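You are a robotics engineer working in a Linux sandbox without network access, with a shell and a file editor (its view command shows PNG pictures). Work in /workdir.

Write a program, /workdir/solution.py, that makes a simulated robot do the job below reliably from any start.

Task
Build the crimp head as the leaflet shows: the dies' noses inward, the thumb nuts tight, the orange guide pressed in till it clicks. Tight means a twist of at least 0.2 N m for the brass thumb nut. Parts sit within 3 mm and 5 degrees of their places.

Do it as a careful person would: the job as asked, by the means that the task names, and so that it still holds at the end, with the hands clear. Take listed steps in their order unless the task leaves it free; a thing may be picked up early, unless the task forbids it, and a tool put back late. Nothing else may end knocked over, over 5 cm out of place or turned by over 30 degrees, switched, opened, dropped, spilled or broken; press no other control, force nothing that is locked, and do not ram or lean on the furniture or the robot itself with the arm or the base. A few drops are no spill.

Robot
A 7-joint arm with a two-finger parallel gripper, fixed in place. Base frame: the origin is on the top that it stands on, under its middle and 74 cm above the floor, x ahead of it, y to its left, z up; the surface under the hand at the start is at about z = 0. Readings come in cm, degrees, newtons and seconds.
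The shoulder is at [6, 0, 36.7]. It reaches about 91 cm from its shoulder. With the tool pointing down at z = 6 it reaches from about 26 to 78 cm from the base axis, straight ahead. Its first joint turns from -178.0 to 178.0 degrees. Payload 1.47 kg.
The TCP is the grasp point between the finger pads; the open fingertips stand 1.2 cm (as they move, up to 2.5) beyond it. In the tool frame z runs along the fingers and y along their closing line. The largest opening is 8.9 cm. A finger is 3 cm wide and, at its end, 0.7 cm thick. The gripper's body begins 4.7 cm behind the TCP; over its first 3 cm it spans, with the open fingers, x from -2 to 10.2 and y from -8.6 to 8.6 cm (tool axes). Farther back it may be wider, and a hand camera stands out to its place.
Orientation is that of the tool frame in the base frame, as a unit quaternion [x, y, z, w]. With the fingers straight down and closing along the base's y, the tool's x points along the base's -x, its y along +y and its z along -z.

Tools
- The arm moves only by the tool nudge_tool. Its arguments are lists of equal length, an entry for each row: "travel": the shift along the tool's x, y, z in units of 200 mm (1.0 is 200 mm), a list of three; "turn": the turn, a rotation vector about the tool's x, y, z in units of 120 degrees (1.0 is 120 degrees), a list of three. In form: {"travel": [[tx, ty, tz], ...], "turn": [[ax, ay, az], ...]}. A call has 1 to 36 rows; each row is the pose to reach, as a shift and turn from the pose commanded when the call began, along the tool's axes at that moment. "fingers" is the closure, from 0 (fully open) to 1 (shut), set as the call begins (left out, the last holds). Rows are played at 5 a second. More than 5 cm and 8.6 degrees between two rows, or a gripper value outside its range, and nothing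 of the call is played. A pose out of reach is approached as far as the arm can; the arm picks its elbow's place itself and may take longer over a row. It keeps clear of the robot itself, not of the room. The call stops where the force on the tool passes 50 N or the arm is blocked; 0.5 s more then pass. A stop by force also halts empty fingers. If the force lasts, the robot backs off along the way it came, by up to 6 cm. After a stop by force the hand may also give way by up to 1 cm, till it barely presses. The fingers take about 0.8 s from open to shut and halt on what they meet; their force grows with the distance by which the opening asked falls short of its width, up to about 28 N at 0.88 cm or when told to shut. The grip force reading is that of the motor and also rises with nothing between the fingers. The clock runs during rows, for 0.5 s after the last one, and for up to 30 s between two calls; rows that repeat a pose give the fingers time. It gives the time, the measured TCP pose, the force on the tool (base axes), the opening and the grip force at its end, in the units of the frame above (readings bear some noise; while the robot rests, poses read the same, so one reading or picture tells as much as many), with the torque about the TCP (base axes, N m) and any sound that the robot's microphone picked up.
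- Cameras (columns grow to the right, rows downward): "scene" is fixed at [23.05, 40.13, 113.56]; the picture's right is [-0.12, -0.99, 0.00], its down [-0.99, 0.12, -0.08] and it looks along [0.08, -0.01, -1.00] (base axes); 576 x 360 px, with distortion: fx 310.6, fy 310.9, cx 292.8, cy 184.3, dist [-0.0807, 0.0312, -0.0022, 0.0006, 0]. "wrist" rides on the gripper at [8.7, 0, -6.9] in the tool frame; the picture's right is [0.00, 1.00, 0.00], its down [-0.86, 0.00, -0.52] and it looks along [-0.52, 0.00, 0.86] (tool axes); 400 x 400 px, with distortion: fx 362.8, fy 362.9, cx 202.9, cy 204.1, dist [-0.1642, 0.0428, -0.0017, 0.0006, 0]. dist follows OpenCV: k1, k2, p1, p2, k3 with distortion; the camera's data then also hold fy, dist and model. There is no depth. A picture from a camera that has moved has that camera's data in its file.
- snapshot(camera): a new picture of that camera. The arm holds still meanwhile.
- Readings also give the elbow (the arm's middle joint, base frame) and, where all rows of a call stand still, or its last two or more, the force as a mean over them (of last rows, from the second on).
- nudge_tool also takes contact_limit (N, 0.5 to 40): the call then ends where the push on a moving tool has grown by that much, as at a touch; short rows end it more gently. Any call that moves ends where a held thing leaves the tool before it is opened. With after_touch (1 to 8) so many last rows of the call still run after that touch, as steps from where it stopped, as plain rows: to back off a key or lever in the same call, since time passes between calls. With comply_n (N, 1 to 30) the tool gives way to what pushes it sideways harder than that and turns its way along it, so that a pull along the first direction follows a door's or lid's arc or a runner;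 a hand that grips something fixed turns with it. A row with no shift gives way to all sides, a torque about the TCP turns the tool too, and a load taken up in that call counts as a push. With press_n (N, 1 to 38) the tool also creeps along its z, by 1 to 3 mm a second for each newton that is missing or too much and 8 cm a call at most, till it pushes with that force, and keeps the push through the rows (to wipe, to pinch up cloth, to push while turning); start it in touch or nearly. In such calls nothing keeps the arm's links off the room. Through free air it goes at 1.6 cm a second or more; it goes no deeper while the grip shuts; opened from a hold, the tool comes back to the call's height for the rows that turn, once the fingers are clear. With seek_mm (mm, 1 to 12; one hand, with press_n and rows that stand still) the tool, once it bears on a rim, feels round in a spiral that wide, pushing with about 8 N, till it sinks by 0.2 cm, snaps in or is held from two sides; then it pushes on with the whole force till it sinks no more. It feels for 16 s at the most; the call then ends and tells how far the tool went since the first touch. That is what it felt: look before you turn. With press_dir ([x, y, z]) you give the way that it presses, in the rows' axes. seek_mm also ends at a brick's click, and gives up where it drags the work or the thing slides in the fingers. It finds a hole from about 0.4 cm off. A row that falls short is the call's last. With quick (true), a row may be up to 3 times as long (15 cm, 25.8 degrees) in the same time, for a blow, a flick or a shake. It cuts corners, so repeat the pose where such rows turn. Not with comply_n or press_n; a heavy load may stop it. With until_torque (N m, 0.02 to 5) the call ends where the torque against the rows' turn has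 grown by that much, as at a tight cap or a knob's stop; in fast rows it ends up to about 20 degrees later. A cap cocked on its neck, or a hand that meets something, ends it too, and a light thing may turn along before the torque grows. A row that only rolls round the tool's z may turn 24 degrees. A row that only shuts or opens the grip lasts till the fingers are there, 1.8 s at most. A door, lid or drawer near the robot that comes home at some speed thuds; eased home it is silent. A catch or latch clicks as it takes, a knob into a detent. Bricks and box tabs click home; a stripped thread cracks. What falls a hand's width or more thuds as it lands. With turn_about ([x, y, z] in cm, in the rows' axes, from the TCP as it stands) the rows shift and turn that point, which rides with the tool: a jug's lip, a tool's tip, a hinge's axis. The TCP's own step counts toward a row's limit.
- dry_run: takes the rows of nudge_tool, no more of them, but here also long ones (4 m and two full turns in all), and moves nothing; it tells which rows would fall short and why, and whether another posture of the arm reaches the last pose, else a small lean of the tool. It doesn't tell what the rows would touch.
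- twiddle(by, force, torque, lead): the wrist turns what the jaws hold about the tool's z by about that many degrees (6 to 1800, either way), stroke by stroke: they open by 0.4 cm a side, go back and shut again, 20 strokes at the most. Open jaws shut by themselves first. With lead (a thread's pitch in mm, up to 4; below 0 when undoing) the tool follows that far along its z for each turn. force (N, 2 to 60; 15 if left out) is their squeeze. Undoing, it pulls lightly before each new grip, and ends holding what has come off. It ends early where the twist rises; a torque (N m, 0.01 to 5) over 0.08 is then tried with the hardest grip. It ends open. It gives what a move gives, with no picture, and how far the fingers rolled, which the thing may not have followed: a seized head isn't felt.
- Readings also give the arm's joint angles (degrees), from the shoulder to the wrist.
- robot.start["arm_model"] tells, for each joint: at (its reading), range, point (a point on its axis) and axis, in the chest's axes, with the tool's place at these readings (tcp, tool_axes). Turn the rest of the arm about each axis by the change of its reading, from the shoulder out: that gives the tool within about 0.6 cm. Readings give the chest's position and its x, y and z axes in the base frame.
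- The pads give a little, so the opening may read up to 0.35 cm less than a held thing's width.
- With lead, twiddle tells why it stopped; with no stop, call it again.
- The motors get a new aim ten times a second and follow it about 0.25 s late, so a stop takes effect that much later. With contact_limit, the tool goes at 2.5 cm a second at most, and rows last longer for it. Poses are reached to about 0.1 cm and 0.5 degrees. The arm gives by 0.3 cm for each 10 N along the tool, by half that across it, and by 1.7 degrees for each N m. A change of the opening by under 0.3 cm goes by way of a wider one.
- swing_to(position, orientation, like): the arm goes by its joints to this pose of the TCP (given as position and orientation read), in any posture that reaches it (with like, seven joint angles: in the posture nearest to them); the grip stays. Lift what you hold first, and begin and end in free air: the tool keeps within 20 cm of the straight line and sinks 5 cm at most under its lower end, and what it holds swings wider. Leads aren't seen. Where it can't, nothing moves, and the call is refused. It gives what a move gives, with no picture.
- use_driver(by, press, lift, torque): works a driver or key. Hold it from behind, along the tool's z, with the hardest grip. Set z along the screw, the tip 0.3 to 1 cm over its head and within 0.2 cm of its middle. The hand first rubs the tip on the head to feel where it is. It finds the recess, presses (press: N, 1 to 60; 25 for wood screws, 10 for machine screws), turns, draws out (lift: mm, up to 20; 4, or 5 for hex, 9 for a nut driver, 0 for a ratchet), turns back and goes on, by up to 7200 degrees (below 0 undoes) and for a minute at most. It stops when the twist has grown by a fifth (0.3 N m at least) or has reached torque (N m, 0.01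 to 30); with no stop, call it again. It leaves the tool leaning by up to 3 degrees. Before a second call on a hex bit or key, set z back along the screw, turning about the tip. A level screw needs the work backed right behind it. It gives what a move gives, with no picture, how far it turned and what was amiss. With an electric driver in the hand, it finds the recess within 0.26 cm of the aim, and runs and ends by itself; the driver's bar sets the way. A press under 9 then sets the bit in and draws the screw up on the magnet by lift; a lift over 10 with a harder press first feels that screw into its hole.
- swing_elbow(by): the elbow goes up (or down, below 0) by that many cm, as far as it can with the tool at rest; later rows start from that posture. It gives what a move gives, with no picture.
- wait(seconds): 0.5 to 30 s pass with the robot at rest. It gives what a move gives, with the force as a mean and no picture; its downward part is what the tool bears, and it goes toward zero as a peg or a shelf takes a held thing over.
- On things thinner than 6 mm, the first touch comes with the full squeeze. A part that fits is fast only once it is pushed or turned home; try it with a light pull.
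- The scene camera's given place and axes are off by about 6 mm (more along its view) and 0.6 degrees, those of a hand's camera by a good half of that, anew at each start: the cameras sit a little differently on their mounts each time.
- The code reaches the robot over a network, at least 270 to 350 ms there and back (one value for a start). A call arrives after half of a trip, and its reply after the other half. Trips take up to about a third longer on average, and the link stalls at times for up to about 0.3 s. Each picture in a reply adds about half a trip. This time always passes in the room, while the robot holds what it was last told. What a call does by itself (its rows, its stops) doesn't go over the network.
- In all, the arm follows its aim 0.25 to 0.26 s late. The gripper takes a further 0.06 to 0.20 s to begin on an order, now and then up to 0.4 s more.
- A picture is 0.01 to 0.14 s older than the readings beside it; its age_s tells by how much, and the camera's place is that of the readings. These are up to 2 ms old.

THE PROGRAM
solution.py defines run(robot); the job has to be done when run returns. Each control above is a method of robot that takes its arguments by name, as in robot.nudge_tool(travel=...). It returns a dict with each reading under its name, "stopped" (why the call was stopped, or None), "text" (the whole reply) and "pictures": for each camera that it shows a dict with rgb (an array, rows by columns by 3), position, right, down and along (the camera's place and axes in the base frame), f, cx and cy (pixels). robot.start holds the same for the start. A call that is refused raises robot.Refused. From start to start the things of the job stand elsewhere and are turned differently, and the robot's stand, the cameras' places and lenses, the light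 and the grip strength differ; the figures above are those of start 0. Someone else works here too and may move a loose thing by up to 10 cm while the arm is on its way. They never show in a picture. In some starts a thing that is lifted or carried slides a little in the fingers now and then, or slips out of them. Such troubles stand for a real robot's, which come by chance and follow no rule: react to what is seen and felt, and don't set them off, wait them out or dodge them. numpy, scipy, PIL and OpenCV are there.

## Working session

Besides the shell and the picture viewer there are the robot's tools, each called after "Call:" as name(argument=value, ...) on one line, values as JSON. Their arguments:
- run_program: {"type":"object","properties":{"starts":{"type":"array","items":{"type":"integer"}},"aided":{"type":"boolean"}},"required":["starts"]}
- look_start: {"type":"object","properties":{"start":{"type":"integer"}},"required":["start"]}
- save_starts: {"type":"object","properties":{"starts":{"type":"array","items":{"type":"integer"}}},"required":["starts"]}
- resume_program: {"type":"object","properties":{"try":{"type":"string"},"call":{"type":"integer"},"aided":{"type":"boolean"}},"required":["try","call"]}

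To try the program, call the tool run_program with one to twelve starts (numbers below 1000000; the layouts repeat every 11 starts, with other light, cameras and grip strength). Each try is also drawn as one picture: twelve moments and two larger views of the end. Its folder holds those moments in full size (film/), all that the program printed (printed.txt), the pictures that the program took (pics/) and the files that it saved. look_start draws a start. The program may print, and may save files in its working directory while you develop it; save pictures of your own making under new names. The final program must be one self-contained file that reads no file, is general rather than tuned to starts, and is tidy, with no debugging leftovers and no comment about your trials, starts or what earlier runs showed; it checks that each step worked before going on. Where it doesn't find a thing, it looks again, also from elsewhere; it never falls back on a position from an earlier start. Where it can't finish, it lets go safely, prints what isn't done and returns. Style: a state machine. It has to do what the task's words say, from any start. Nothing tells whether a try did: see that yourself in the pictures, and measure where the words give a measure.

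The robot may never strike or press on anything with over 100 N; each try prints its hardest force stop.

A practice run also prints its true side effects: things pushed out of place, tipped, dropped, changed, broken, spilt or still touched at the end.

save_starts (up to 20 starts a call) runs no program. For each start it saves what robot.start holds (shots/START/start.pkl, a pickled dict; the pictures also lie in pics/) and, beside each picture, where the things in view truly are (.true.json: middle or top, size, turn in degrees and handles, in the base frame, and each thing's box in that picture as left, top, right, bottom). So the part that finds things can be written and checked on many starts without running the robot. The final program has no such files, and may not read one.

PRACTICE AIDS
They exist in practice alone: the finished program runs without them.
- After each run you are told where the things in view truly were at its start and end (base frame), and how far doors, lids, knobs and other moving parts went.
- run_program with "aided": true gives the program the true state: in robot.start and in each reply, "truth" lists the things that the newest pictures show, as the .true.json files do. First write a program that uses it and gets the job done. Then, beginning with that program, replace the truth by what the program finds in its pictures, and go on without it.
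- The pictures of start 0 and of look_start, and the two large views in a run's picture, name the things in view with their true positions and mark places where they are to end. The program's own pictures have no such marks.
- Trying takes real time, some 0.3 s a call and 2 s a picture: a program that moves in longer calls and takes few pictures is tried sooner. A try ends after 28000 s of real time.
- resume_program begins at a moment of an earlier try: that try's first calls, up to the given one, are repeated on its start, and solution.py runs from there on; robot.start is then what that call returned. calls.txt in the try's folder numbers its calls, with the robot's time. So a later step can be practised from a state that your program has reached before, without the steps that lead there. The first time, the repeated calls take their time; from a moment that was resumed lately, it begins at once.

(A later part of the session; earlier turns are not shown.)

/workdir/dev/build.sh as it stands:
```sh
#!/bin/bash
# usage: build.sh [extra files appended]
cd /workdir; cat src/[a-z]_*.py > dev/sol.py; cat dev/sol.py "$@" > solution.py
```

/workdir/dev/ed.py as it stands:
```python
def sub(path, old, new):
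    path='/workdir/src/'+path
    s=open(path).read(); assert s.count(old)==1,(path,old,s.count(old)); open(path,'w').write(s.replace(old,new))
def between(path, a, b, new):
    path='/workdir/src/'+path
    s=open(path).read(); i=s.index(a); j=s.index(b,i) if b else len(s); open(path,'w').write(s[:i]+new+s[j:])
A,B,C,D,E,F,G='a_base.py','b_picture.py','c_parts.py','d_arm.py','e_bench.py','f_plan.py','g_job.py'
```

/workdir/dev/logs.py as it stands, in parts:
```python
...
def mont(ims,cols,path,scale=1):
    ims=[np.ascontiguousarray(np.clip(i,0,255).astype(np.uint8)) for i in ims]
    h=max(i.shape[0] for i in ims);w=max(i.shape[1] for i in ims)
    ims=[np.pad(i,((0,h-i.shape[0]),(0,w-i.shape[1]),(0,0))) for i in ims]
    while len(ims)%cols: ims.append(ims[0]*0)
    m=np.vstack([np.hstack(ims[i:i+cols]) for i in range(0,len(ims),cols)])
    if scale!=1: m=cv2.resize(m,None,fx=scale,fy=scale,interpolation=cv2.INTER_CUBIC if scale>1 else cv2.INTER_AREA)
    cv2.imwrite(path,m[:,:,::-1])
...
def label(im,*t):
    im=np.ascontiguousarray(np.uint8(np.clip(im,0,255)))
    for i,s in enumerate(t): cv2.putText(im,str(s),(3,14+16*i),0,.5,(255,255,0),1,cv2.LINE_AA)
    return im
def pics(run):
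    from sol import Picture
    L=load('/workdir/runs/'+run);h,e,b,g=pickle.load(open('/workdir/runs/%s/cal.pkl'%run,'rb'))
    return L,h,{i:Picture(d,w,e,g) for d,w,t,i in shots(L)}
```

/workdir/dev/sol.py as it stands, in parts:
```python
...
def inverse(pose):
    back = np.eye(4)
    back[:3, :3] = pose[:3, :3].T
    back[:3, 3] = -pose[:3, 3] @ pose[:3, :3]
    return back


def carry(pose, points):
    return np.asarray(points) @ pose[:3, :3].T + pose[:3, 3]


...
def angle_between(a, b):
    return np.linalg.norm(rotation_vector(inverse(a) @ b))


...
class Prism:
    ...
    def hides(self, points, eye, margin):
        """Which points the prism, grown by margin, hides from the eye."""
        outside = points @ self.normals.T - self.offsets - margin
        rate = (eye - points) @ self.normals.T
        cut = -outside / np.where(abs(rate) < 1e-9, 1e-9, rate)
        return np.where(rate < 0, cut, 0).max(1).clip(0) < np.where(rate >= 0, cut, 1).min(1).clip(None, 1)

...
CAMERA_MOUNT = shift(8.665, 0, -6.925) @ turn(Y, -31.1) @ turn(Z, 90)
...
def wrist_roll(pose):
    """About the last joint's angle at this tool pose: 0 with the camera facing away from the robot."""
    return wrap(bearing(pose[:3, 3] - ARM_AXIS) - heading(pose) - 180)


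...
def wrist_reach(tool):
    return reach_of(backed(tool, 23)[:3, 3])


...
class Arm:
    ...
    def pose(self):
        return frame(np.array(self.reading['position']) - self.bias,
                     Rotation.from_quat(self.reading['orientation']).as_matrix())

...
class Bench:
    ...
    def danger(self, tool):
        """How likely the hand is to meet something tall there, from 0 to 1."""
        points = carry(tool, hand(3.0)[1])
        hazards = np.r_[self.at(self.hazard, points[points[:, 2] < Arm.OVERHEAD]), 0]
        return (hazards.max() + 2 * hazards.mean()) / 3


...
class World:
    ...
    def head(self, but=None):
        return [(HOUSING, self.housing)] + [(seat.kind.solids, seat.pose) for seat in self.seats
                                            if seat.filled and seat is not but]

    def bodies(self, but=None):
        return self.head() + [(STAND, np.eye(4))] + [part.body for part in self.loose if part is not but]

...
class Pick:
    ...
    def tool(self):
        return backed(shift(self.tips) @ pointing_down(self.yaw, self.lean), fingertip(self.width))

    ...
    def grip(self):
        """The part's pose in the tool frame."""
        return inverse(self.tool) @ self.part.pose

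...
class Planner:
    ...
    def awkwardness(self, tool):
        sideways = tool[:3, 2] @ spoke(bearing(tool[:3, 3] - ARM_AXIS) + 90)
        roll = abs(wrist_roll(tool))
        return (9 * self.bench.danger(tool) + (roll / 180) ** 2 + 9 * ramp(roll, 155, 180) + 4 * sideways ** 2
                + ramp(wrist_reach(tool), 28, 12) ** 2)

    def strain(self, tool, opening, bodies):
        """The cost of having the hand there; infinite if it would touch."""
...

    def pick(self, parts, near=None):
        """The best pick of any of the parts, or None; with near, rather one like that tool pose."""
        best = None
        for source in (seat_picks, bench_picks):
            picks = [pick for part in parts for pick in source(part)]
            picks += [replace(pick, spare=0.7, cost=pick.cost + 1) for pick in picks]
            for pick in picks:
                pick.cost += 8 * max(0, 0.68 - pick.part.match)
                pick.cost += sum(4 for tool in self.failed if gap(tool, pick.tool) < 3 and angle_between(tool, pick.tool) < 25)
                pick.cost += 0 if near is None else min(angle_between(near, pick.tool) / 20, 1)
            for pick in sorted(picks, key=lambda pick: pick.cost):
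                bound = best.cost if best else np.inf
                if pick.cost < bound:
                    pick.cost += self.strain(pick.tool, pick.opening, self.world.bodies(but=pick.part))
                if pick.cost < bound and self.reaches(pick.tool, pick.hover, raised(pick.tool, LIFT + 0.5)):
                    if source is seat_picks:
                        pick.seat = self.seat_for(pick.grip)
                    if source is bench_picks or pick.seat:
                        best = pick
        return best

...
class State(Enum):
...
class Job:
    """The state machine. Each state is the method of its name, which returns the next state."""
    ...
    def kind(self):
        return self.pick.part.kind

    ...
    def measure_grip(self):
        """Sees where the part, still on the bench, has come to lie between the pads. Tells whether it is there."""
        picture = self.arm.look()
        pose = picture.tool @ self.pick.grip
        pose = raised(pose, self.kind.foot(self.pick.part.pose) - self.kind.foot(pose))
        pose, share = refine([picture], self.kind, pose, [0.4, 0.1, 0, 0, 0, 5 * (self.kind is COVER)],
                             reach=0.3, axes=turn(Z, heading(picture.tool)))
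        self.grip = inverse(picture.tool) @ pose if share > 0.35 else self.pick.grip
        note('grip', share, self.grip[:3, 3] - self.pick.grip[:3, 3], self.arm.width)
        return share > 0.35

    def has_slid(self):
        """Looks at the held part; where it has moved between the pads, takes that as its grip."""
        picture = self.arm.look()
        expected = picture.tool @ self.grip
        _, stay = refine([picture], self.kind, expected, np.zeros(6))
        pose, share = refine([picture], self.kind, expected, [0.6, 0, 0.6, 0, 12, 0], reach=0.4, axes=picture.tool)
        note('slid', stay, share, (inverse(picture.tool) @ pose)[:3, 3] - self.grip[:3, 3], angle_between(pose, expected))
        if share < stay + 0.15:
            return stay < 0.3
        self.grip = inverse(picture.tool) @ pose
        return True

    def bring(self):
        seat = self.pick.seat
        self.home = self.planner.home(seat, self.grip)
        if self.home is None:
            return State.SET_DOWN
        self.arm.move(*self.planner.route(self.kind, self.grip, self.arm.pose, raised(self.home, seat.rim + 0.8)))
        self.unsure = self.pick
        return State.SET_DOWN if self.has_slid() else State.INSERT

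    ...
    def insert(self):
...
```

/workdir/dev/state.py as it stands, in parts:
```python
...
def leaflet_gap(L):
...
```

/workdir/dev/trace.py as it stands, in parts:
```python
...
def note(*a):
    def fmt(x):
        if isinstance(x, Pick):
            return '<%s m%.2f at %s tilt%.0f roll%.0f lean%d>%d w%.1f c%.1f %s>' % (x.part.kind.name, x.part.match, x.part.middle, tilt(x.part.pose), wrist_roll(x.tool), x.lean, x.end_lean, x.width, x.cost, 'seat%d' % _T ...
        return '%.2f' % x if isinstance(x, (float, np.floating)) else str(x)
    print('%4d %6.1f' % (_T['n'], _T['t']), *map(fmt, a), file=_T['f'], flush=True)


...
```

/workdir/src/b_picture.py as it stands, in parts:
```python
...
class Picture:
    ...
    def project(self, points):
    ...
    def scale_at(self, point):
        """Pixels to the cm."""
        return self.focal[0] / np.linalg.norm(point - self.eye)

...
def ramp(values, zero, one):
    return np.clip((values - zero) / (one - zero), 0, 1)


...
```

```bash
cd /workdir/runs; n=$(grep -n "pick <thumb" 016_start121/notes.txt | head -1 | cut -d: -f1); tail -n +$((n-12)) 016_start121/notes.txt | grep -v -E "posture|STATE (CHOOSE|APPROACH|GRASP|BRING)|followed \[" | cut -c1-150 | head -70
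```

```text
 275  525.3 grip 0.52 [-0.04  0.02 -0.02] 2.82
 277  530.7 slid 0.52 0.60 [ 0.02 -0.   -0.05] 0.58
 277  530.7 STATE INSERT
 282  537.9 over 1.79 [-0.04  0.03 -1.79]
 283  541.1 pressed -0.01 [-0.01  0.07  0.01] 0.16
 283  541.1 STATE VERIFY
 287  546.3 sits cover 0.53 0.05
 287  546.3 pick <thumb nut m0.78 at [22.15 22.83  0.83] tilt0 roll0 lean0>0 w2.5 c0.0 seat8>
 296  561.8 grip 0.57 [-0.09 -0.    0.02] 2.46
 297  566.1     nudge_tool [27.87, 39.39, 9.3] 0.00 [-0.1, 0.2, 0.7] stopped in row 14: the held thing left the tool
 297  566.1 TROUBLE Dropped()
 297  566.1 STATE RECOVER
 298  568.2 STATE LOOK_AGAIN
 311  589.8   seen (8.1s) guide[20.6 34.3] t0 m0.86; thumb nut[19.5 42.8] t0 m0.79; thumb nut[25.2 31.6] t0 m0.78; gone ['guide', 'thumb nut']
 311  589.8 pick <thumb nut m0.78 at [25.19 31.63  0.83] tilt0 roll60 lean0>0 w2.5 c0.2 seat10>
 322  617.9 grip 0.55 [-0.01  0.01  0.06] 2.54
 323  621.3     nudge_tool [24.52, 28.23, 8.39] 0.00 [0.7, 0.0, 0.2] stopped in row 10: the held thing left the tool
 323  621.3 TROUBLE Dropped()
 323  621.3 STATE RECOVER
 324  623.4 STATE LOOK_AGAIN
 337  644.6   seen (5.7s) guide[20.7 34.3] t0 m0.83; thumb nut[19.5 42.9] t0 m0.79; thumb nut[25.2 31.1] t0 m0.78; gone ['guide', 'thumb nut']
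 337  644.6 pick <thumb nut m0.74 at [63.68 19.77  0.83] tilt0 roll-75 lean0>0 w2.5 c0.3 seat8>
 348  671.0 grip 0.62 [-0.09 -0.    0.06] 2.57
 350  676.1 slid 0.44 0.68 [-0.15  0.    0.17] 1.57
 350  676.1 STATE SET_DOWN
 350  676.1 park [43.3  39.15  3.13] 19.88 1.57
 352  681.2 slid 0.64 0.71 [0.02 0.   0.02] 1.22
 354  686.7     nudge_tool [43.26, 39.07, 3.02] 2.57 [0.2, 0.5, 0.2] stopped in row 8: touch
 354  686.7 down -0.16 0.31 [50.8, 43.6, -4.6, 108.1, 8.2, 30.1, 13.8]
 356  689.8 pick <thumb nut m1.00 at [42.99 39.02  0.83] tilt0 roll30 lean0>0 w2.5 c0.0 seat8>
 367  706.8 grip 0.60 [-0.11  0.01  0.02] 2.52
 369  714.1 slid 0.47 0.68 [-0.19  0.    0.16] 1.88
 369  714.1 STATE SET_DOWN
 369  714.1 park [43.36 39.18  3.08] 19.86 1.88
 371  720.8 slid 0.65 0.66 [-0.06  0.    0.07] 1.23
 373  726.2     nudge_tool [43.36, 39.11, 2.98] 2.52 [-0.9, -0.4, -0.4] stopped in row 7: touch
 373  726.2 down -0.15 0.26 [41.7, 43.9, 4.6, 107.5, -5.3, 30.7, 23.3]
 375  729.3 pick <thumb nut m1.00 at [43.04 39.    0.83] tilt0 roll30 lean0>0 w2.5 c0.0 seat10>
 385  745.2 grip 0.58 [-0.04  0.01  0.05] 2.55
 387  753.0 slid 0.45 0.64 [-0.21  0.    0.17] 0.04
 387  753.0 STATE SET_DOWN
 387  753.0 park [35.24 11.1   3.13] 0.02 0.04
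 389  758.0 slid 0.63 0.60 [-0.11  0.    0.09] 2.19
 391  763.5     nudge_tool [35.16, 11.0, 2.99] 2.55 [-0.3, 0.1, 0.8] stopped in row 7: touch
 391  763.5 down -0.19 0.08 [17.7, 22.0, 0.3, 157.8, -10.5, 0.3, 7.9]
 393  766.6 pick <thumb nut m1.00 at [34.95 10.99  0.83] tilt0 roll-0 lean0>0 w2.5 c0.0 seat10>
 402  780.8 grip 0.58 [-0.13  0.    0.08] 2.53
 403  783.7     nudge_tool [35.09, 12.32, 8.46] 0.03 [0.4, 0.7, 0.5] stopped in row 7: the held thing left the tool
 403  783.7 TROUBLE Dropped()
 403  783.7 STATE RECOVER
 404  785.8 STATE LOOK_AGAIN
 417  806.5   seen (2.6s) thumb nut[34.8 12.8] t90 m0.75; gone []
 417  806.5 pick <thumb nut m0.78 at [25.25 31.11  0.83] tilt0 roll60 lean0>0 w2.5 c0.4 seat10>
 428  827.5 grip 0.53 [-0.12 -0.   -0.02] 2.55
 429  831.8     nudge_tool [23.82, 24.73, 8.66] 0.00 [-0.1, -0.4, 0.1] stopped in row 14: the held thing left the tool
 429  831.8 TROUBLE Dropped()
 429  831.8 STATE RECOVER
 430  833.9 STATE LOOK_AGAIN
 443  855.8   seen (5.3s) guide[20.7 34.4] t0 m0.85; thumb nut[24.4 27.8] t0 m0.79; thumb nut[34.8 12.8] t90 m0.76; gone ['thumb nut', 'guide']
 443  855.8 pick <thumb nut m0.79 at [24.42 27.78  0.83] tilt0 roll45 lean0>0 w2.5 c0.1 seat9>
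 453  876.9 grip 0.55 [-0.14  0.02  0.02] 2.57
 455  882.8 slid 0.40 0.68 [-0.18  0.    0.11] 1.29
 455  882.8 STATE SET_DOWN
 455  882.8 park [21.17 27.35  3.05] 0.03 1.29
 457  888.1 slid 0.58 0.64 [-0.2   0.    0.15] 5.58
 459  893.6     nudge_tool [21.15, 27.29, 2.97] 2.57 [-0.1, -0.5, 0.1] stopped in row 7: touch
 459  893.6 down -0.12 0.33 [57.7, 22.0, 0.5, 156.8, -12.4, 2.6, 9.5]
 461  896.7 pick <thumb nut m1.00 at [21.02 27.02  0.83] tilt0 roll0 lean0>0 w2.5 c0.0 seat9>
 466  904.5 followed None
 466  904.5 STATE LOOK_AGAIN
```

```bash
cd /workdir/dev; python - <<'E'
from state import *
np.set_printoptions(precision=2,suppress=True,linewidth=200)
L,h,P=pics('016_start121')
def near(i):
    p=P[i];T=[t for t in L[i][2]['truth'] if 'centre' in t and 'nut' in t['name']]
    t=min(T,key=lambda t:np.linalg.norm(np.array(t['centre'])-p.tool[:3,3]))
    return carry(inverse(p.tool),t['centre']),t
for i in (296,322,348,350,352,367,369,371,385,387,389,402,428,453,455,457):
    c,t=near(i);print(i,c,{k:v for k,v in t.items() if k not in('name','box','size')},L[i-1][2].get('finger_force'),L[i-1][2]['width'])
ims=[]
for i in (348,350,352,385,387,389):
    im=P[i].rgb[150:330,110:290];ims.append(label(cv2.resize(255*(im/255)**.8,None,fx=1.3,fy=1.3),i))
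mont(ims,6,'/workdir/view/a.png')
E
cd ../runs; tail -n +1 016_start121/notes.txt | awk '$1>466' | grep -E "slid|TROUB|pick|missed" | cut -c1-120 | head -50; for d in 016*; do echo $d $(grep -c "STATE BRING" $d/notes.txt) drops $(grep -c "TROUBLE Drop" $d/notes.txt) setdown $(grep -c "STATE SET_DOWN" $d/notes.txt); done
```

```text
296 [-0.17  0.06  2.15] {'centre': [22.1, 22.6, 0.8], 'yaw': -112.0, 'tilt': 0, 'foot_top_z': [0.0, 1.6]} 27.6 2.46
322 [0.01 0.13 2.18] {'centre': [25.2, 31.6, 0.8], 'yaw': -80.0, 'tilt': 0, 'foot_top_z': [0.0, 1.6]} 28.2 2.54
348 [-0.06 -0.09  2.18] {'centre': [63.6, 19.7, 0.8], 'yaw': -109.0, 'tilt': 1, 'foot_top_z': [0.0, 1.6]} 28.0 2.57
350 [-0.11 -0.07  2.15] {'centre': [39.5, 27.6, 8.9], 'yaw': -79.0, 'tilt': 1, 'foot_top_z': [8.0, 9.7]} 28.7 2.57
352 [-0.09  0.06  2.24] {'centre': [43.2, 39.1, 5.1], 'yaw': -176.0, 'tilt': 1, 'foot_top_z': [4.3, 6.0]} 27.5 2.57
367 [-0.12  0.11  2.14] {'centre': [43.2, 39.1, 0.8], 'yaw': -176.0, 'tilt': 1, 'foot_top_z': [0.0, 1.6]} 28.1 2.52
369 [-0.11 -0.14  2.18] {'centre': [39.4, 27.6, 8.9], 'yaw': -64.0, 'tilt': 0, 'foot_top_z': [8.1, 9.8]} 27.7 2.52
371 [-0.14  0.07  2.15] {'centre': [43.2, 39.1, 5.2], 'yaw': -166.0, 'tilt': 2, 'foot_top_z': [4.3, 6.0]} 28.3 2.52
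385 [-0.09  0.11  2.16] {'centre': [43.2, 39.0, 0.8], 'yaw': -167.0, 'tilt': 0, 'foot_top_z': [0.0, 1.6]} 28.1 2.55
387 [-0.03 -0.06  2.15] {'centre': [34.9, 19.9, 8.8], 'yaw': -65.0, 'tilt': 0, 'foot_top_z': [8.0, 9.6]} 27.5 2.55
389 [-0.01  0.11  2.1 ] {'centre': [35.3, 11.0, 5.3], 'yaw': -163.0, 'tilt': 0, 'foot_top_z': [4.4, 6.1]} 28.4 2.55
402 [-0.16  0.04  2.2 ] {'centre': [35.1, 11.1, 0.8], 'yaw': -163.0, 'tilt': 1, 'foot_top_z': [0.0, 1.6]} 27.9 2.53
428 [-0.13  0.1   2.1 ] {'centre': [25.2, 31.0, 0.8], 'yaw': -69.0, 'tilt': 0, 'foot_top_z': [0.0, 1.6]} 27.5 2.55
453 [-0.14  0.12  2.14] {'centre': [24.4, 27.6, 0.8], 'yaw': -48.0, 'tilt': 0, 'foot_top_z': [0.0, 1.6]} 27.6 2.57
455 [-0.15 -0.12  2.14] {'centre': [30.4, 27.6, 8.8], 'yaw': 72.0, 'tilt': 0, 'foot_top_z': [8.0, 9.6]} 27.4 2.57
457 [-0.27  0.03  2.17] {'centre': [21.0, 27.0, 5.1], 'yaw': 2.0, 'tilt': 2, 'foot_top_z': [4.3, 6.0]} 27.5 2.57
 479  926.8 pick <thumb nut m0.78 at [24.48 31.65  0.83] tilt0 roll60 lean0>0 w2.5 c0.1 seat10>
 491  958.4 slid 0.47 0.63 [-0.19 -0.    0.16] 0.16
 493  964.2 slid 0.57 0.60 [-0.14  0.    0.14] 2.00
 497  972.8 pick <thumb nut m1.00 at [43.05 11.03  0.83] tilt0 roll0 lean0>0 w2.5 c0.0 seat10>
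 511  996.8 slid 0.45 0.67 [-0.14 -0.    0.14] 1.51
 513 1001.9 slid 0.67 0.62 [-0.08 -0.    0.08] 1.56
 517 1010.6 pick <thumb nut m1.00 at [43.04 11.07  0.83] tilt0 roll0 lean0>0 w2.5 c0.0 seat10>
 528 1031.1 slid 0.45 0.61 [-0.31 -0.    0.25] 2.44
 530 1036.3 slid 0.00 0.14 [0.18 0.   0.08] 1.71
 531 1037.9 TROUBLE Dropped()
 545 1062.3 pick <thumb nut m0.77 at [43.51 11.17  0.83] tilt0 roll-30 lean0>0 w2.5 c0.0 seat10>
 557 1092.8 slid 0.47 0.64 [-0.22 -0.    0.2 ] 0.74
 559 1099.0 slid 0.00 0.00 [-0.03 -0.    0.1 ] 0.46
 560 1100.6 TROUBLE Dropped()
 574 1124.2 pick <thumb nut m0.79 at [19.55 42.94  0.83] tilt0 roll150 lean0>0 w2.5 c1.1 seat10>
 585 1155.4 TROUBLE Dropped()
 599 1181.6 pick <thumb nut m0.70 at [20.48 41.86  0.83] tilt0 roll60 lean0>0 w2.5 c0.6 seat8>
 612 1212.8 slid 0.36 0.42 [-0.2  0.   0.1] 1.66
 624 1248.9 slid 0.21 0.62 [-0.73  0.   -0.45] 36.54
 626 1254.6 slid 0.70 0.66 [-0.03 -0.   -0.01] 1.74
 630 1263.2 pick <thumb nut m1.00 at [44.96 38.92  0.83] tilt0 roll30 lean0>0 w2.5 c0.0 seat8>
 642 1286.7 slid 0.44 0.69 [-0.19 -0.    0.15] 0.09
 644 1292.0 slid 0.63 0.70 [-0.02  0.    0.04] 0.07
 645 1295.0 TROUBLE Dropped()
 659 1319.6 pick <thumb nut m0.79 at [42.15 40.19  0.83] tilt0 roll60 lean0>0 w2.5 c0.3 seat8>
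 670 1352.6 slid 0.44 0.62 [-0.3   0.    0.22] 3.08
 672 1358.9 slid 0.59 0.63 [-0.03  0.    0.05] 0.15
 676 1367.7 pick <thumb nut m1.00 at [39.01 38.97  0.83] tilt0 roll15 lean0>0 w2.5 c0.1 seat8>
 687 1387.2 slid 0.45 0.66 [-0.17  0.    0.15] 1.25
 689 1393.3 slid 0.64 0.66 [-0.18  0.    0.14] 3.89
 693 1401.9 pick <thumb nut m1.00 at [39.01 39.04  0.83] tilt0 roll30 lean0>0 w2.5 c0.1 seat10>
 705 1423.0 slid 0.45 0.69 [-0.19 -0.    0.17] 1.82
 707 1428.7 slid 0.67 0.64 [-0.16  0.    0.12] 3.96
 711 1437.1 pick <thumb nut m1.00 at [39.06  7.02  0.83] tilt0 roll-0 lean0>0 w2.5 c0.0 seat10>
 722 1456.4 slid 0.43 0.65 [-0.33  0.    0.24] 3.81
 724 1461.6 slid 0.66 0.66 [-0.03 -0.    0.05] 0.61
016_start114 12 drops 0 setdown 3
016_start115 12 drops 0 setdown 2
016_start116 13 drops 0 setdown 1
016_start117 15 drops 3 setdown 8
016_start118 0 drops 0 setdown 0
016_start119 12 drops 0 setdown 3
016_start120 12 drops 0 setdown 0
016_start121 29 drops 9 setdown 17
016_start122 17 drops 0 setdown 5
016_start123 14 drops 2 setdown 4
016_start124 29 drops 0 setdown 22
```

View /workdir/view/a.png

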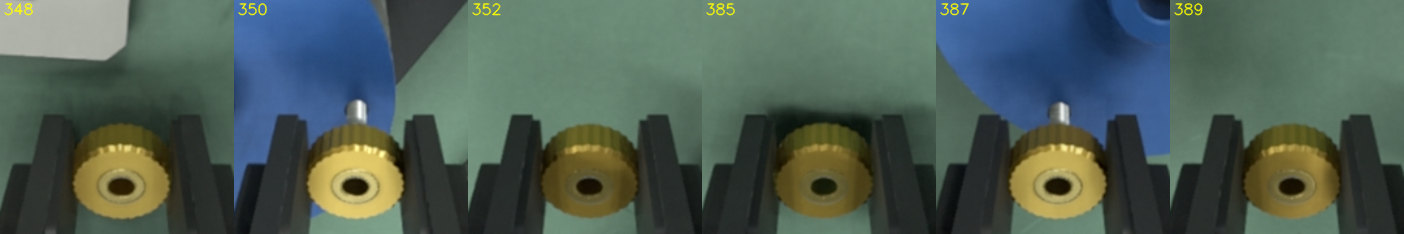

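```bash
cd /workdir/runs; grep -h -B1 "STATE SET_DOWN" 016_start12[24]/notes.txt 016_start11[4579]/notes.txt 016_start123/notes.txt| grep " slid" | cut -c1-70 | paste - - | column -t | cut -c1-160; echo; awk '$1>=205 && $1<=345' 016_start117/notes.txt | grep -v -E "posture|STATE|followed \[" | cut -c1-190
```

```text
 206  364.1 over 1.39 [-0.03  0.01 -1.39]
 207  367.4 pressed -0.03 [0.01 0.06 0.03] 0.51
 211  372.2 sits die 0.55 0.04
 211  372.2 pick <die m0.77 at [41.53  8.57  1.74] tilt180 roll106 lean30>-60 w1.2 c18.3 bench>
 214  386.5     nudge_tool [41.34, 5.11, 9.16] 6.54 [0.2, 0.1, -0.6] stopped in row 20: touch
 214  386.5 TROUBLE Blocked('something is in the way')
 228  410.3   seen (12.4s) guide[47.3 18.1] t0 m0.86; die[41.5  8.6] t180 m0.76; thumb nut[44.  -8.2] t41 m0.64; bush[43.6 -3.5] t0 m0.55; gone ['guide', 'die']
 228  410.3 pick <die m0.76 at [41.49  8.6   1.74] tilt180 roll-73 lean5>5 w1.2 c20.5 bench>
 239  442.0 grip 0.43 [0.05 0.   0.07] 1.21
 239  442.0 park [56.61 11.31  3.4 ] 50.42 5.00
 241  456.3 slid 0.56 0.71 [-0.03 -0.    0.06] 2.37
 243  461.7     nudge_tool [56.63, 11.07, 3.43] 1.21 [0.0, 0.1, 0.0] stopped in row 7: touch
 243  461.7 down -0.03 179.85 [24.5, 42.0, -12.9, 111.3, 23.5, 32.7, 31.9]
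 258  485.2   seen (9.3s) guide[47.2 18. ] t0 m0.85; die[57.  10.9] t180 m0.79; gone ['guide']
 258  485.2 pick <die m0.79 at [56.99 10.9   1.74] tilt180 roll-129 lean30>-60 w1.2 c13.3 bench>
 271  516.8 grip 0.49 [-0.02  0.02  0.03] 1.19
 271  516.8 park [43.73 36.47  3.32] 20.53 -60.00
 274  530.0 slid 0.68 0.81 [-0.19  0.    0.31] 6.27
 276  536.5     nudge_tool [43.63, 36.36, 3.1] 1.19 [0.2, -0.2, -0.3] stopped in row 9: touch
 276  536.5 down -0.26 89.42 [108.4, 84.7, -44.8, 133.4, 21.2, -47.2, 67.5]
 291  562.5   seen (13.9s) thumb nut[56.6 35.8] t0 m0.83; thumb nut[53.3 41.8] t0 m0.82; die[44.4 36.7] t63 m0.71; gone ['thumb nut', 'thumb nut']
 291  562.5 pick <die m0.71 at [44.39 36.73  1.34] tilt63 roll21 lean5>-60 w1.2 c3.0 bench>
 301  593.5 grip 0.73 [ 0.04 -0.    0.  ] 1.21
 301  593.5 park [43.08 36.16  2.68] 20.79 -60.00
 303  599.6 slid 0.52 0.62 [-0.03  0.   -0.2 ] 3.10
 305  605.9     nudge_tool [43.03, 36.12, 2.66] 1.21 [0.0, -0.4, 0.7] stopped in row 9: touch
 305  605.9 down -0.08 1.72 [93.6, 74.0, -30.2, 131.1, 31.5, -54.4, 42.6]
 307  609.4 pick <die m1.00 at [44.97 37.1   1.74] tilt0 roll21 lean0>0 w1.2 c0.4 seat3>
 318  626.8 grip 0.67 [ 0.01  0.01 -0.03] 1.17
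 320  632.2 slid 0.68 0.69 [-0.03  0.    0.03] 0.17
 325  640.1 over 1.42 [-0.03 -0.02 -1.43]
 326  643.3 pressed 0.01 [ 0.   -0.05 -0.01] 0.16
 330  648.0 sits die 0.42 -0.02
 330  648.0 pick <cover m0.86 at [10.3  28.92  1.13] tilt0 roll15 lean0>0 w2.8 c0.0 seat7>
 340  664.8 grip 0.56 [ 0.08  0.   -0.02] 2.78
 342  670.0 slid 0.61 0.67 [ 0.02 -0.   -0.02] 0.55bash: column: command not found
```

```bash
cd /workdir/dev; python - <<'E'
from state import *
L,h,P=pics('016_start117')
last=None
for i,(n,k,r) in enumerate(L):
    for t in r.get('truth',[]):
        if t['name']=='leaflet' and (t['centre'],t['yaw'])!=last: last=(t['centre'],t['yaw']);print(i,last)
for s in range(114,125):
    if s!=118: print(s,leaflet_gap(pics('016_start%d'%s)[0]))
E
cd ../runs;  awk '$1>=155 && $1<=196' 016_start120/notes.txt | grep -v -E "posture|STATE" | cut -c1-190; awk '$1>=425 && $1<=495' 016_start123/notes.txt | grep -v -E "posture|STATE" | cut -c1-190
```

```text
0 ([40.5, -9.4, 13.3], 176.0)
214 ([40.4, -12.2, 13.3], 175.0)
114 [(np.float64(3.8), 139), (np.float64(3.8), 140), (np.float64(3.9), 138)]
115 [(np.float64(1.5), 0), (np.float64(2.2), 1), (np.float64(3.2), 170)]
116 [(np.float64(3.3), 298), (np.float64(3.4), 299), (np.float64(3.4), 300)]
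117 [(np.float64(-5.4), 214), (np.float64(-5.2), 215), (np.float64(-3.3), 216)]
119 [(np.float64(1.5), 203), (np.float64(1.5), 205), (np.float64(1.6), 204)]
120 [(np.float64(3.0), 150), (np.float64(3.0), 151), (np.float64(3.0), 152)]
121 [(np.float64(6.2), 710), (np.float64(6.3), 709), (np.float64(6.3), 718)]
122 [(np.float64(2.2), 168), (np.float64(2.4), 101), (np.float64(2.6), 102)]
123 [(np.float64(2.9), 28), (np.float64(3.7), 33), (np.float64(3.7), 34)]
124 [(np.float64(4.6), 229), (np.float64(5.2), 102), (np.float64(5.3), 103)]
 155  296.8 slid 0.56 0.63 [-0.06  0.    0.03] 1.43
 160  305.0 over 1.49 [-0.01 -0.   -1.49]
 161  308.3 pressed 0.78 [ 0.08 -0.07 -0.78] 0.12
 162  311.6 pressed more -0.01 [0.04 0.   0.01]
 166  316.4 sits die 0.67 0.04
 166  316.4 pick <die m0.85 at [72.47  7.4   1.69] tilt0 roll-21 lean0>0 w1.2 c4.5 seat6>
 169  328.7     nudge_tool [73.71, 7.84, 16.33] 6.52 [-0.1, 0.7, 0.3] stopped in row 13: touch
 169  328.7 TROUBLE Blocked('something is in the way')
 183  353.0   seen (10.8s) die[72.5  7.4] t0 m0.79; gone ['die']
 183  353.0 pick <die m0.79 at [72.46  7.44  1.69] tilt0 roll159 lean0>0 w1.2 c5.6 seat6>
 188  378.1 followed [72.4   7.4   1.69]
 194  388.1 grip 0.66 [ 0.01 -0.02  0.04] 1.19
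 427 1502.2 sits thumb nut 0.61 0.03
 427 1502.2 pick <guide m0.85 at [35.58  0.68  1.23] tilt0 roll0 lean0>0 w2.2 c0.4 seat11>
 432 1510.7 followed [35.63  0.7   1.23]
 437 1518.4 grip 0.20 [0. 0. 0.] 2.18
 437 1518.4 missed 2.18 [-0.01 -0.04  0.  ]
 452 1542.5   seen (1.2s) guide[35.6  0.8] t0 m0.86; gone []
 452 1542.5 pick <guide m0.86 at [35.62  0.78  1.23] tilt0 roll-30 lean0>0 w2.2 c0.5 seat11>
 457 1553.3 followed [35.6   0.8   1.23]
 464 1563.4 grip 0.17 [0. 0. 0.] 2.20
 464 1563.4 missed 2.20 [0.04 0.   0.02]
 479 1589.2   seen (1.8s) guide[35.6  0.8] t0 m0.86; gone []
 479 1589.2 pick <guide m0.86 at [35.59  0.83  1.23] tilt0 roll135 lean0>0 w2.2 c1.0 seat11>
 484 1598.9 followed [35.59  0.82  1.23]
 489 1606.9 grip 0.57 [-0.03 -0.01  0.01] 2.22
 491 1613.0 slid 0.56 0.58 [0.   0.   0.03] 0.90
```

```bash
cd /workdir/dev; python - <<'E'
from state import *
L,h,P=pics('016_start123');ims=[]
for i in (437,464,489):
    ims.append(label(cv2.resize(255*(P[i].rgb[130:330,100:300]/255)**.8,None,fx=1.5,fy=1.5),i))
L,h,P=pics('016_start120')
for i in [k for k in P if 169<k<184][:2]: ims.append(label(cv2.resize(255*(P[i].rgb/255)**.8,None,fx=.75,fy=.75),i))
mont(ims,5,'/workdir/view/a.png')
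print(L[169][2]['text'][:600])
E
ls ../runs/016_start120/film | head -20
```

```text
time: 328.7
position: [73.71, 7.84, 16.33]
orientation: [0.971, 0.238, 0.007, -0.002]
wrist_force: [-0.1, 0.7, 0.3]
torque: [0.01, 0.0, 0.01]
width: 6.52
finger_force: 0.0
joint angles: [6.1, 52.5, 0.6, 66.0, -0.2, 60.8, -20.9]
elbow: [32.37, 2.97, 50.3]
joints allow a turn about the tool's z of: [210.0, -170.0]
chest position: [0.0, -0.01, 36.71]
chest axes: [[1.0, 0.0, 0.0], [0.0, 1.0, 0.0], [0.0, 0.0, 1.0]]
stopped in row 13: the force on the tool changed by as much as was asked; the commanded pose now lies on the row's line, as far along as the tool got
00_0s.png
01_24s.png
02_74s.png
03_98s.png
04_126s.png
05_194s.png
06_241s.png
07_337s.png
08_431s.png
09_643s.png
10_1079s.png
11_1195s.png
```

View /workdir/view/a.png

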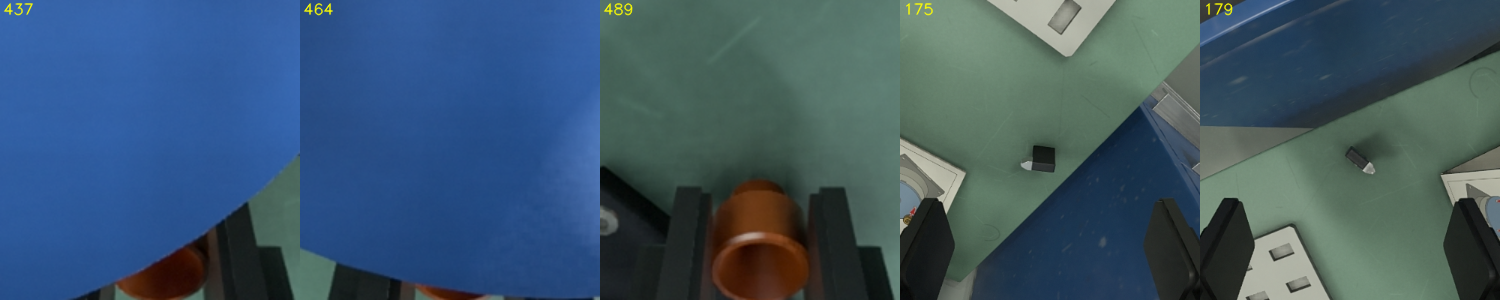

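View /workdir/runs/016_start120/film.png

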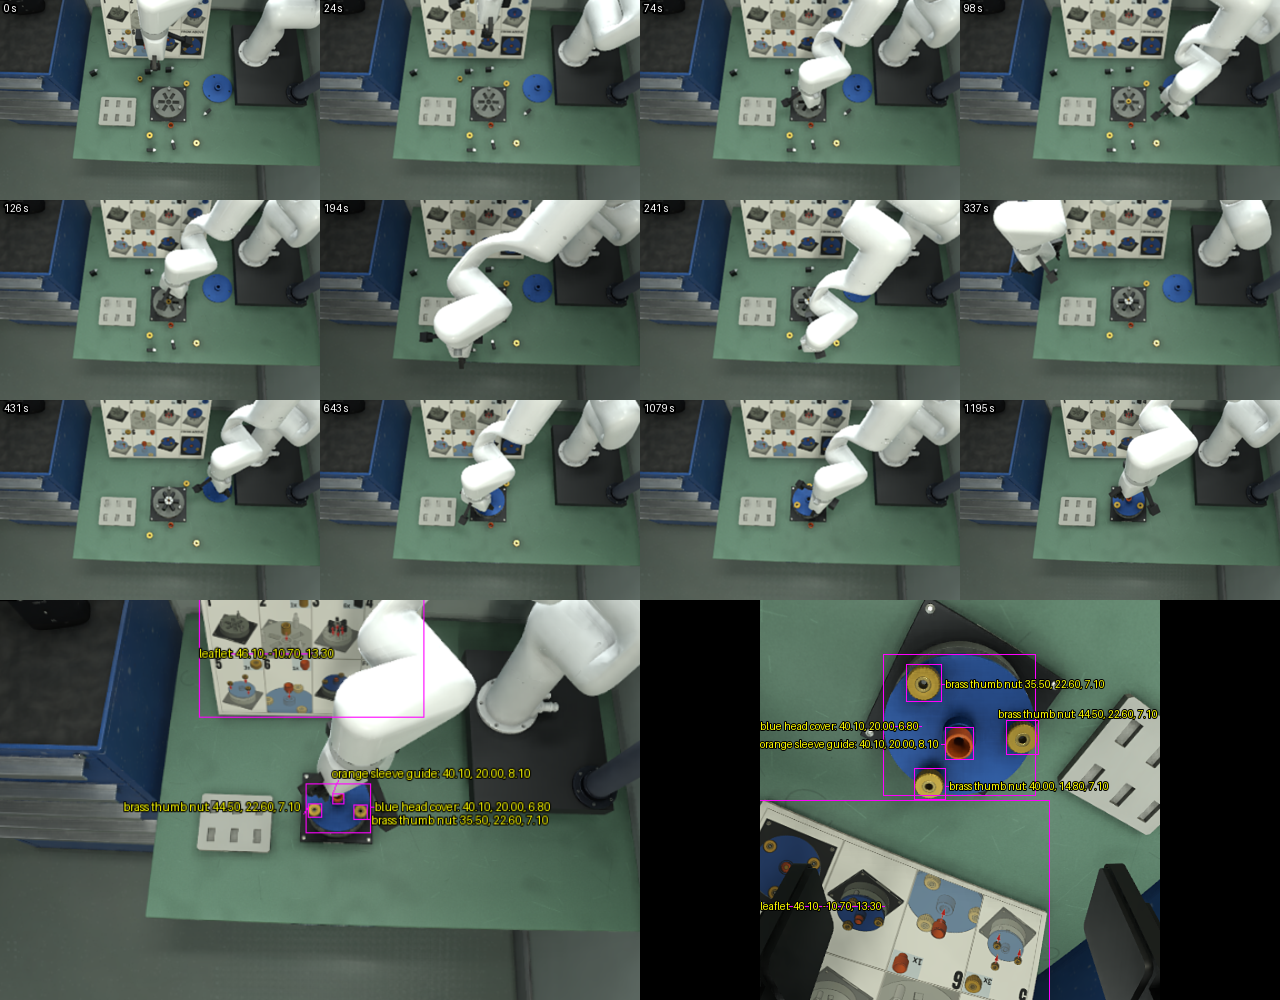

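```bash
cd /workdir/dev; python - <<'E'
from ed import *
sub(G,"""        note('slid', stay, share, (inverse(picture.tool) @ pose)[:3, 3] - self.grip[:3, 3], angle_between(pose, expected))
        if share < stay + 0.15:
            return stay < 0.3
""","""        before, after = (picture.project(carry(place, self.kind.corners)) for place in (expected, pose))
        moved = np.linalg.norm((after - before).mean(0)) / picture.scale_at(pose[:3, 3])
        note('slid', stay, share, (inverse(picture.tool) @ pose)[:3, 3] - self.grip[:3, 3], angle_between(pose, expected), moved)
        if share < stay + 0.15 or moved < 0.1 and angle_between(pose, expected) < 7:
            return share < 0.3
""")
sub(F,"""        roll = abs(wrist_roll(tool))
        return (9 * self.bench.danger(tool) + (roll / 180) ** 2 + 9 * ramp(roll, 155, 180) + 4 * sideways ** 2
                + ramp(wrist_reach(tool), 28, 12) ** 2)
""","""        roll, danger = abs(wrist_roll(tool)), self.bench.danger(tool)
        return (9 * danger + 30 * ramp(danger, 0.28, 0.6) + (roll / 180) ** 2 + 9 * ramp(roll, 155, 180)
                + 4 * sideways ** 2 + ramp(wrist_reach(tool), 28, 12) ** 2)
""")
sub(F,"""                    pick.cost += self.strain(pick.tool, pick.opening, self.world.bodies(but=pick.part))
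""","""                    pick.cost += self.strain(pick.tool, pick.opening, self.world.bodies(but=pick.part))
                    pick.cost += 3 * (self.hidden(pick.part, pick.tool) + self.hidden(pick.part, pick.hover))
""")
sub(F,"""    def pick(self, parts, near=None):""",'''    def hidden(self, part, tool):
        """The share of the part that the head hides from the wrist camera at this tool pose."""
        points, eye = carry(part.pose, part.kind.corners), (tool @ CAMERA_MOUNT)[:3, 3]
        return np.any([solid.hides(carry(inverse(place), points), carry(inverse(place), eye), 0.2)
                       for solids, place in self.world.head() for solid in solids], axis=0).mean()

    def pick(self, parts, near=None):''')
E
./build.sh dev/trace.py; cd ../runs; grep -h " slid " 01[456]_*/notes.txt | sed 's/[][]/ /g' | awk '{m=sqrt(($6*.86+$8*.52)^2); if ($5>$4+.15) printf "%s %s perp %.2f ang %s;  ", $4,$5,m,$9}' | fold -w 200; echo; for k in grip sits; do grep -h " $k " 016_*/notes.txt | sed 's/thumb nut/nut/' | awk -v k=$k '{print (k=="sits")?$5" "$4" "$6:$4}' | sort -n | head -12 | tr '\n' ';'; echo; done; grep -h "twiddled" 016_start11[4-7]/notes.txt | cut -c1-130 | head -40
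```

```text
0.45 0.68 perp 0.04 ang 0.06;  0.23 0.67 perp 0.15 ang 0.11;  0.60 0.76 perp 0.02 ang 2.54;  0.28 0.69 perp 0.26 ang 1.93;  0.16 0.74 perp 0.27 ang 0.45;  0.54 0.75 perp 0.07 ang 0.78;  0.17 0.42 perp
 0.34 ang 18.82;  0.49 0.69 perp 0.04 ang 0.31;  0.55 0.71 perp 0.09 ang 0.31;  0.48 0.69 perp 0.08 ang 0.86;  0.51 0.68 perp 0.08 ang 1.05;  0.26 0.66 perp 0.09 ang 2.12;  0.13 0.66 perp 0.29 ang 3.8
2;  0.45 0.69 perp 0.13 ang 1.28;  0.15 0.66 perp 0.27 ang 2.58;  0.47 0.71 perp 0.17 ang 10.11;  0.24 0.58 perp 0.18 ang 10.35;  0.48 0.64 perp 0.71 ang 25.87;  0.26 0.70 perp 0.28 ang 1.19;  0.48 0.
67 perp 0.16 ang 3.14;  0.27 0.66 perp 0.07 ang 2.28;  0.56 0.82 perp 0.02 ang 1.56;  0.26 0.88 perp 0.20 ang 0.98;  0.37 0.75 perp 0.04 ang 3.25;  0.59 0.83 perp 0.04 ang 3.17;  0.45 0.86 perp 0.06 a
ng 3.00;  0.45 0.81 perp 0.04 ang 3.21;  0.40 0.87 perp 0.05 ang 3.35;  0.50 0.85 perp 0.04 ang 3.16;  0.48 0.86 perp 0.04 ang 3.08;  0.51 0.87 perp 0.04 ang 2.20;  0.53 0.86 perp 0.04 ang 2.01;  0.50
 0.86 perp 0.03 ang 2.50;  0.54 0.87 perp 0.03 ang 2.22;  0.48 0.85 perp 0.03 ang 2.48;  0.48 0.87 perp 0.03 ang 2.72;  0.46 0.87 perp 0.04 ang 2.66;  0.44 0.83 perp 0.04 ang 2.84;  0.46 0.85 perp 0.0
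3 ang 2.70;  0.53 0.88 perp 0.03 ang 2.21;  0.48 0.87 perp 0.03 ang 2.67;  0.54 0.89 perp 0.04 ang 2.15;  0.57 0.73 perp 0.12 ang 1.96;  0.58 0.77 perp 0.02 ang 0.09;  0.19 0.54 perp 0.16 ang 20.39;  
0.20 0.70 perp 0.14 ang 2.57;  0.44 0.68 perp 0.04 ang 1.57;  0.47 0.68 perp 0.08 ang 1.88;  0.45 0.64 perp 0.09 ang 0.04;  0.40 0.68 perp 0.10 ang 1.29;  0.47 0.63 perp 0.08 ang 0.16;  0.45 0.67 perp
 0.05 ang 1.51;  0.45 0.61 perp 0.14 ang 2.44;  0.47 0.64 perp 0.09 ang 0.74;  0.21 0.62 perp 0.86 ang 36.54;  0.44 0.69 perp 0.09 ang 0.09;  0.44 0.62 perp 0.14 ang 3.08;  0.45 0.66 perp 0.07 ang 1.2
5;  0.45 0.69 perp 0.07 ang 1.82;  0.43 0.65 perp 0.16 ang 3.81;  0.59 0.79 perp 0.09 ang 0.49;  0.58 0.75 perp 0.09 ang 0.89;  0.56 0.76 perp 0.09 ang 0.91;  0.57 0.76 perp 0.08 ang 0.28;  0.57 0.76 
perp 0.09 ang 0.46;  0.53 0.74 perp 0.01 ang 1.66;  0.60 0.77 perp 0.00 ang 0.09;  0.56 0.72 perp 0.06 ang 1.44;  0.52 0.69 perp 0.07 ang 1.47;  0.52 0.73 perp 0.07 ang 1.93;  0.53 0.72 perp 0.05 ang 
1.61;  0.54 0.71 perp 0.07 ang 1.56;  0.53 0.71 perp 0.08 ang 1.61;  0.54 0.72 perp 0.06 ang 1.55;  0.52 0.72 perp 0.07 ang 1.00;  0.56 0.74 perp 0.06 ang 1.36;  0.56 0.72 perp 0.05 ang 1.58;  0.51 0.
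75 perp 0.07 ang 1.35;  0.50 0.72 perp 0.07 ang 1.65;  0.54 0.74 perp 0.06 ang 1.69;  0.51 0.70 perp 0.06 ang 1.84;  0.54 0.74 perp 0.05 ang 1.56;  0.54 0.74 perp 0.05 ang 1.57;  0.52 0.72 perp 0.05 a
ng 1.70;  0.52 0.71 perp 0.05 ang 1.83;  0.54 0.72 perp 0.07 ang 1.51;  0.53 0.73 perp 0.07 ang 1.23;  
0.17;0.20;0.37;0.43;0.44;0.47;0.49;0.49;0.49;0.50;0.50;0.51;
0.37 die -0.05;0.41 die 0.00;0.42 die -0.02;0.43 cover -0.07;0.44 cover -0.08;0.44 cover -0.19;0.45 die -0.13;0.47 cover -0.07;0.48 die -0.02;0.48 die -0.12;0.48 nut 0.03;0.49 cover -0.02;
 286  581.0 twiddled 0.05 1160.00 None
 288  659.3 twiddled 0.00 909.00 None
 290  698.2 twiddled 0.27 263.00 the twist at the wrist rose to the torque asked for
 292  714.5 twiddled 0.28 1.00 the twist at the wrist rose to the torque asked for
 319  827.0 twiddled -0.20 1160.00 None
 323  908.5 twiddled 0.01 951.00 None
 325  939.5 twiddled 0.27 264.00 the twist at the wrist rose to the torque asked for
 328  958.1 twiddled 0.19 22.00 the twist at the wrist rose to the torque asked for
 357 1080.9 twiddled 0.00 1160.00 None
 359 1160.3 twiddled 0.00 958.00 the twist at the wrist rose to the torque asked for
 361 1178.4 twiddled 0.23 2.00 the twist at the wrist rose to the torque asked for
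 237  491.2 twiddled -0.03 1160.00 None
 240  562.0 twiddled -0.00 940.00 the twist at the wrist rose to the torque asked for
 245  585.5 twiddled 0.22 13.00 the twist at the wrist rose to the torque asked for
 291  739.1 twiddled -0.04 1160.00 None
 293  829.5 twiddled 0.11 1034.00 the twist at the wrist rose to the torque asked for
 295  843.6 twiddled 0.30 2.00 the twist at the wrist rose to the torque asked for
 342 1001.4 twiddled 0.11 1160.00 None
 344 1069.0 twiddled 0.25 829.00 the twist at the wrist rose to the torque asked for
 346 1086.0 twiddled 0.45 22.00 the twist at the wrist rose to the torque asked for
 249  497.5 twiddled 0.06 1120.00 None
 251  574.5 twiddled -0.03 1009.00 the twist at the wrist rose to the torque asked for
 254  591.0 twiddled 0.27 17.00 the twist at the wrist rose to the torque asked for
 284  706.6 twiddled -0.05 1160.00 None
 286  775.4 twiddled -0.01 907.00 the twist at the wrist rose to the torque asked for
 288  793.5 twiddled 0.33 2.00 the twist at the wrist rose to the torque asked for
 315  911.0 twiddled -0.02 1160.00 None
 317  997.5 twiddled 0.05 1022.00 the twist at the wrist rose to the torque asked for
 319 1011.9 twiddled 0.41 1.00 the twist at the wrist rose to the torque asked for
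 395  832.3 twiddled 0.03 1160.00 None
 397  901.1 twiddled 0.00 872.00 the twist at the wrist rose to the torque asked for
 399  918.6 twiddled 0.26 1.00 the twist at the wrist rose to the torque asked for
 457 1085.9 twiddled -0.05 1160.00 None
 460 1159.2 twiddled 0.08 986.00 None
 463 1183.1 twiddled 0.29 44.00 the twist at the wrist rose to the torque asked for
 465 1198.1 twiddled 0.33 2.00 the twist at the wrist rose to the torque asked for
 571 1482.2 twiddled 0.02 1160.00 None
 574 1551.6 twiddled 0.04 873.00 the twist at the wrist rose to the torque asked for
 576 1568.7 twiddled 0.24 1.00 the twist at the wrist rose to the torque asked for
```

```bash
cd /workdir/dev; python - <<'E'
from ed import *
between(G,"        before, after = (picture.project","        self.grip = inverse(picture.tool) @ pose\n        return True","""        note('slid', stay, share, (inverse(picture.tool) @ pose)[:3, 3] - self.grip[:3, 3], angle_between(pose, expected))
        if share < stay + 0.15 or stay > 0.33 and angle_between(pose, expected) < 7:
            return share < 0.3
""")
sub(G,"return State.SET_DOWN if self.has_slid() else State.INSERT","return State.SET_DOWN if self.visits[State.BRING] % 5 and self.has_slid() else State.INSERT")
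E
cat > blind.py <<'E'


# ---- development harness: makes the seat check fail now and then
_sits = Job.sits


def _blind(self, seat, pictures):
    ok = _sits(self, seat, pictures)
    if (self.world.seats.index(seat) + int(self.robot.start['joint angles'][0] * 10)) % 6 == 0 and not self.visits[State.FEEL_SEAT] and self.world.open_seats:
        note('BLIND'); return False
    return ok


Job.sits = _blind
E
sed -i 's/p=0.4/p=0.3/' spill.py; ./build.sh dev/trace.py dev/spill.py dev/blind.py; python -c "
import sys;sys.path.insert(0,'/workdir');import solution"; cd ../runs; grep -l -i crack 016*/notes.txt;  grep -h " slid " 016_*/notes.txt | awk '{print $4}' | sort -n | head -30 | tr '\n' ' '; grep -h -o "heard.*" 016_*/notes.txt | sort | uniq -c
```

```text
0.00 0.00 0.20 0.21 0.36 0.40 0.42 0.43 0.44 0.44 0.44 0.44 0.45 0.45 0.45 0.45 0.45 0.47 0.47 0.47 0.49 0.50 0.50 0.51 0.51 0.52 0.52 0.52 0.52 0.52       6 heard: snap
      2 heard: snap | stopped in row 9: it sank and bears again, or is held from two sides
```

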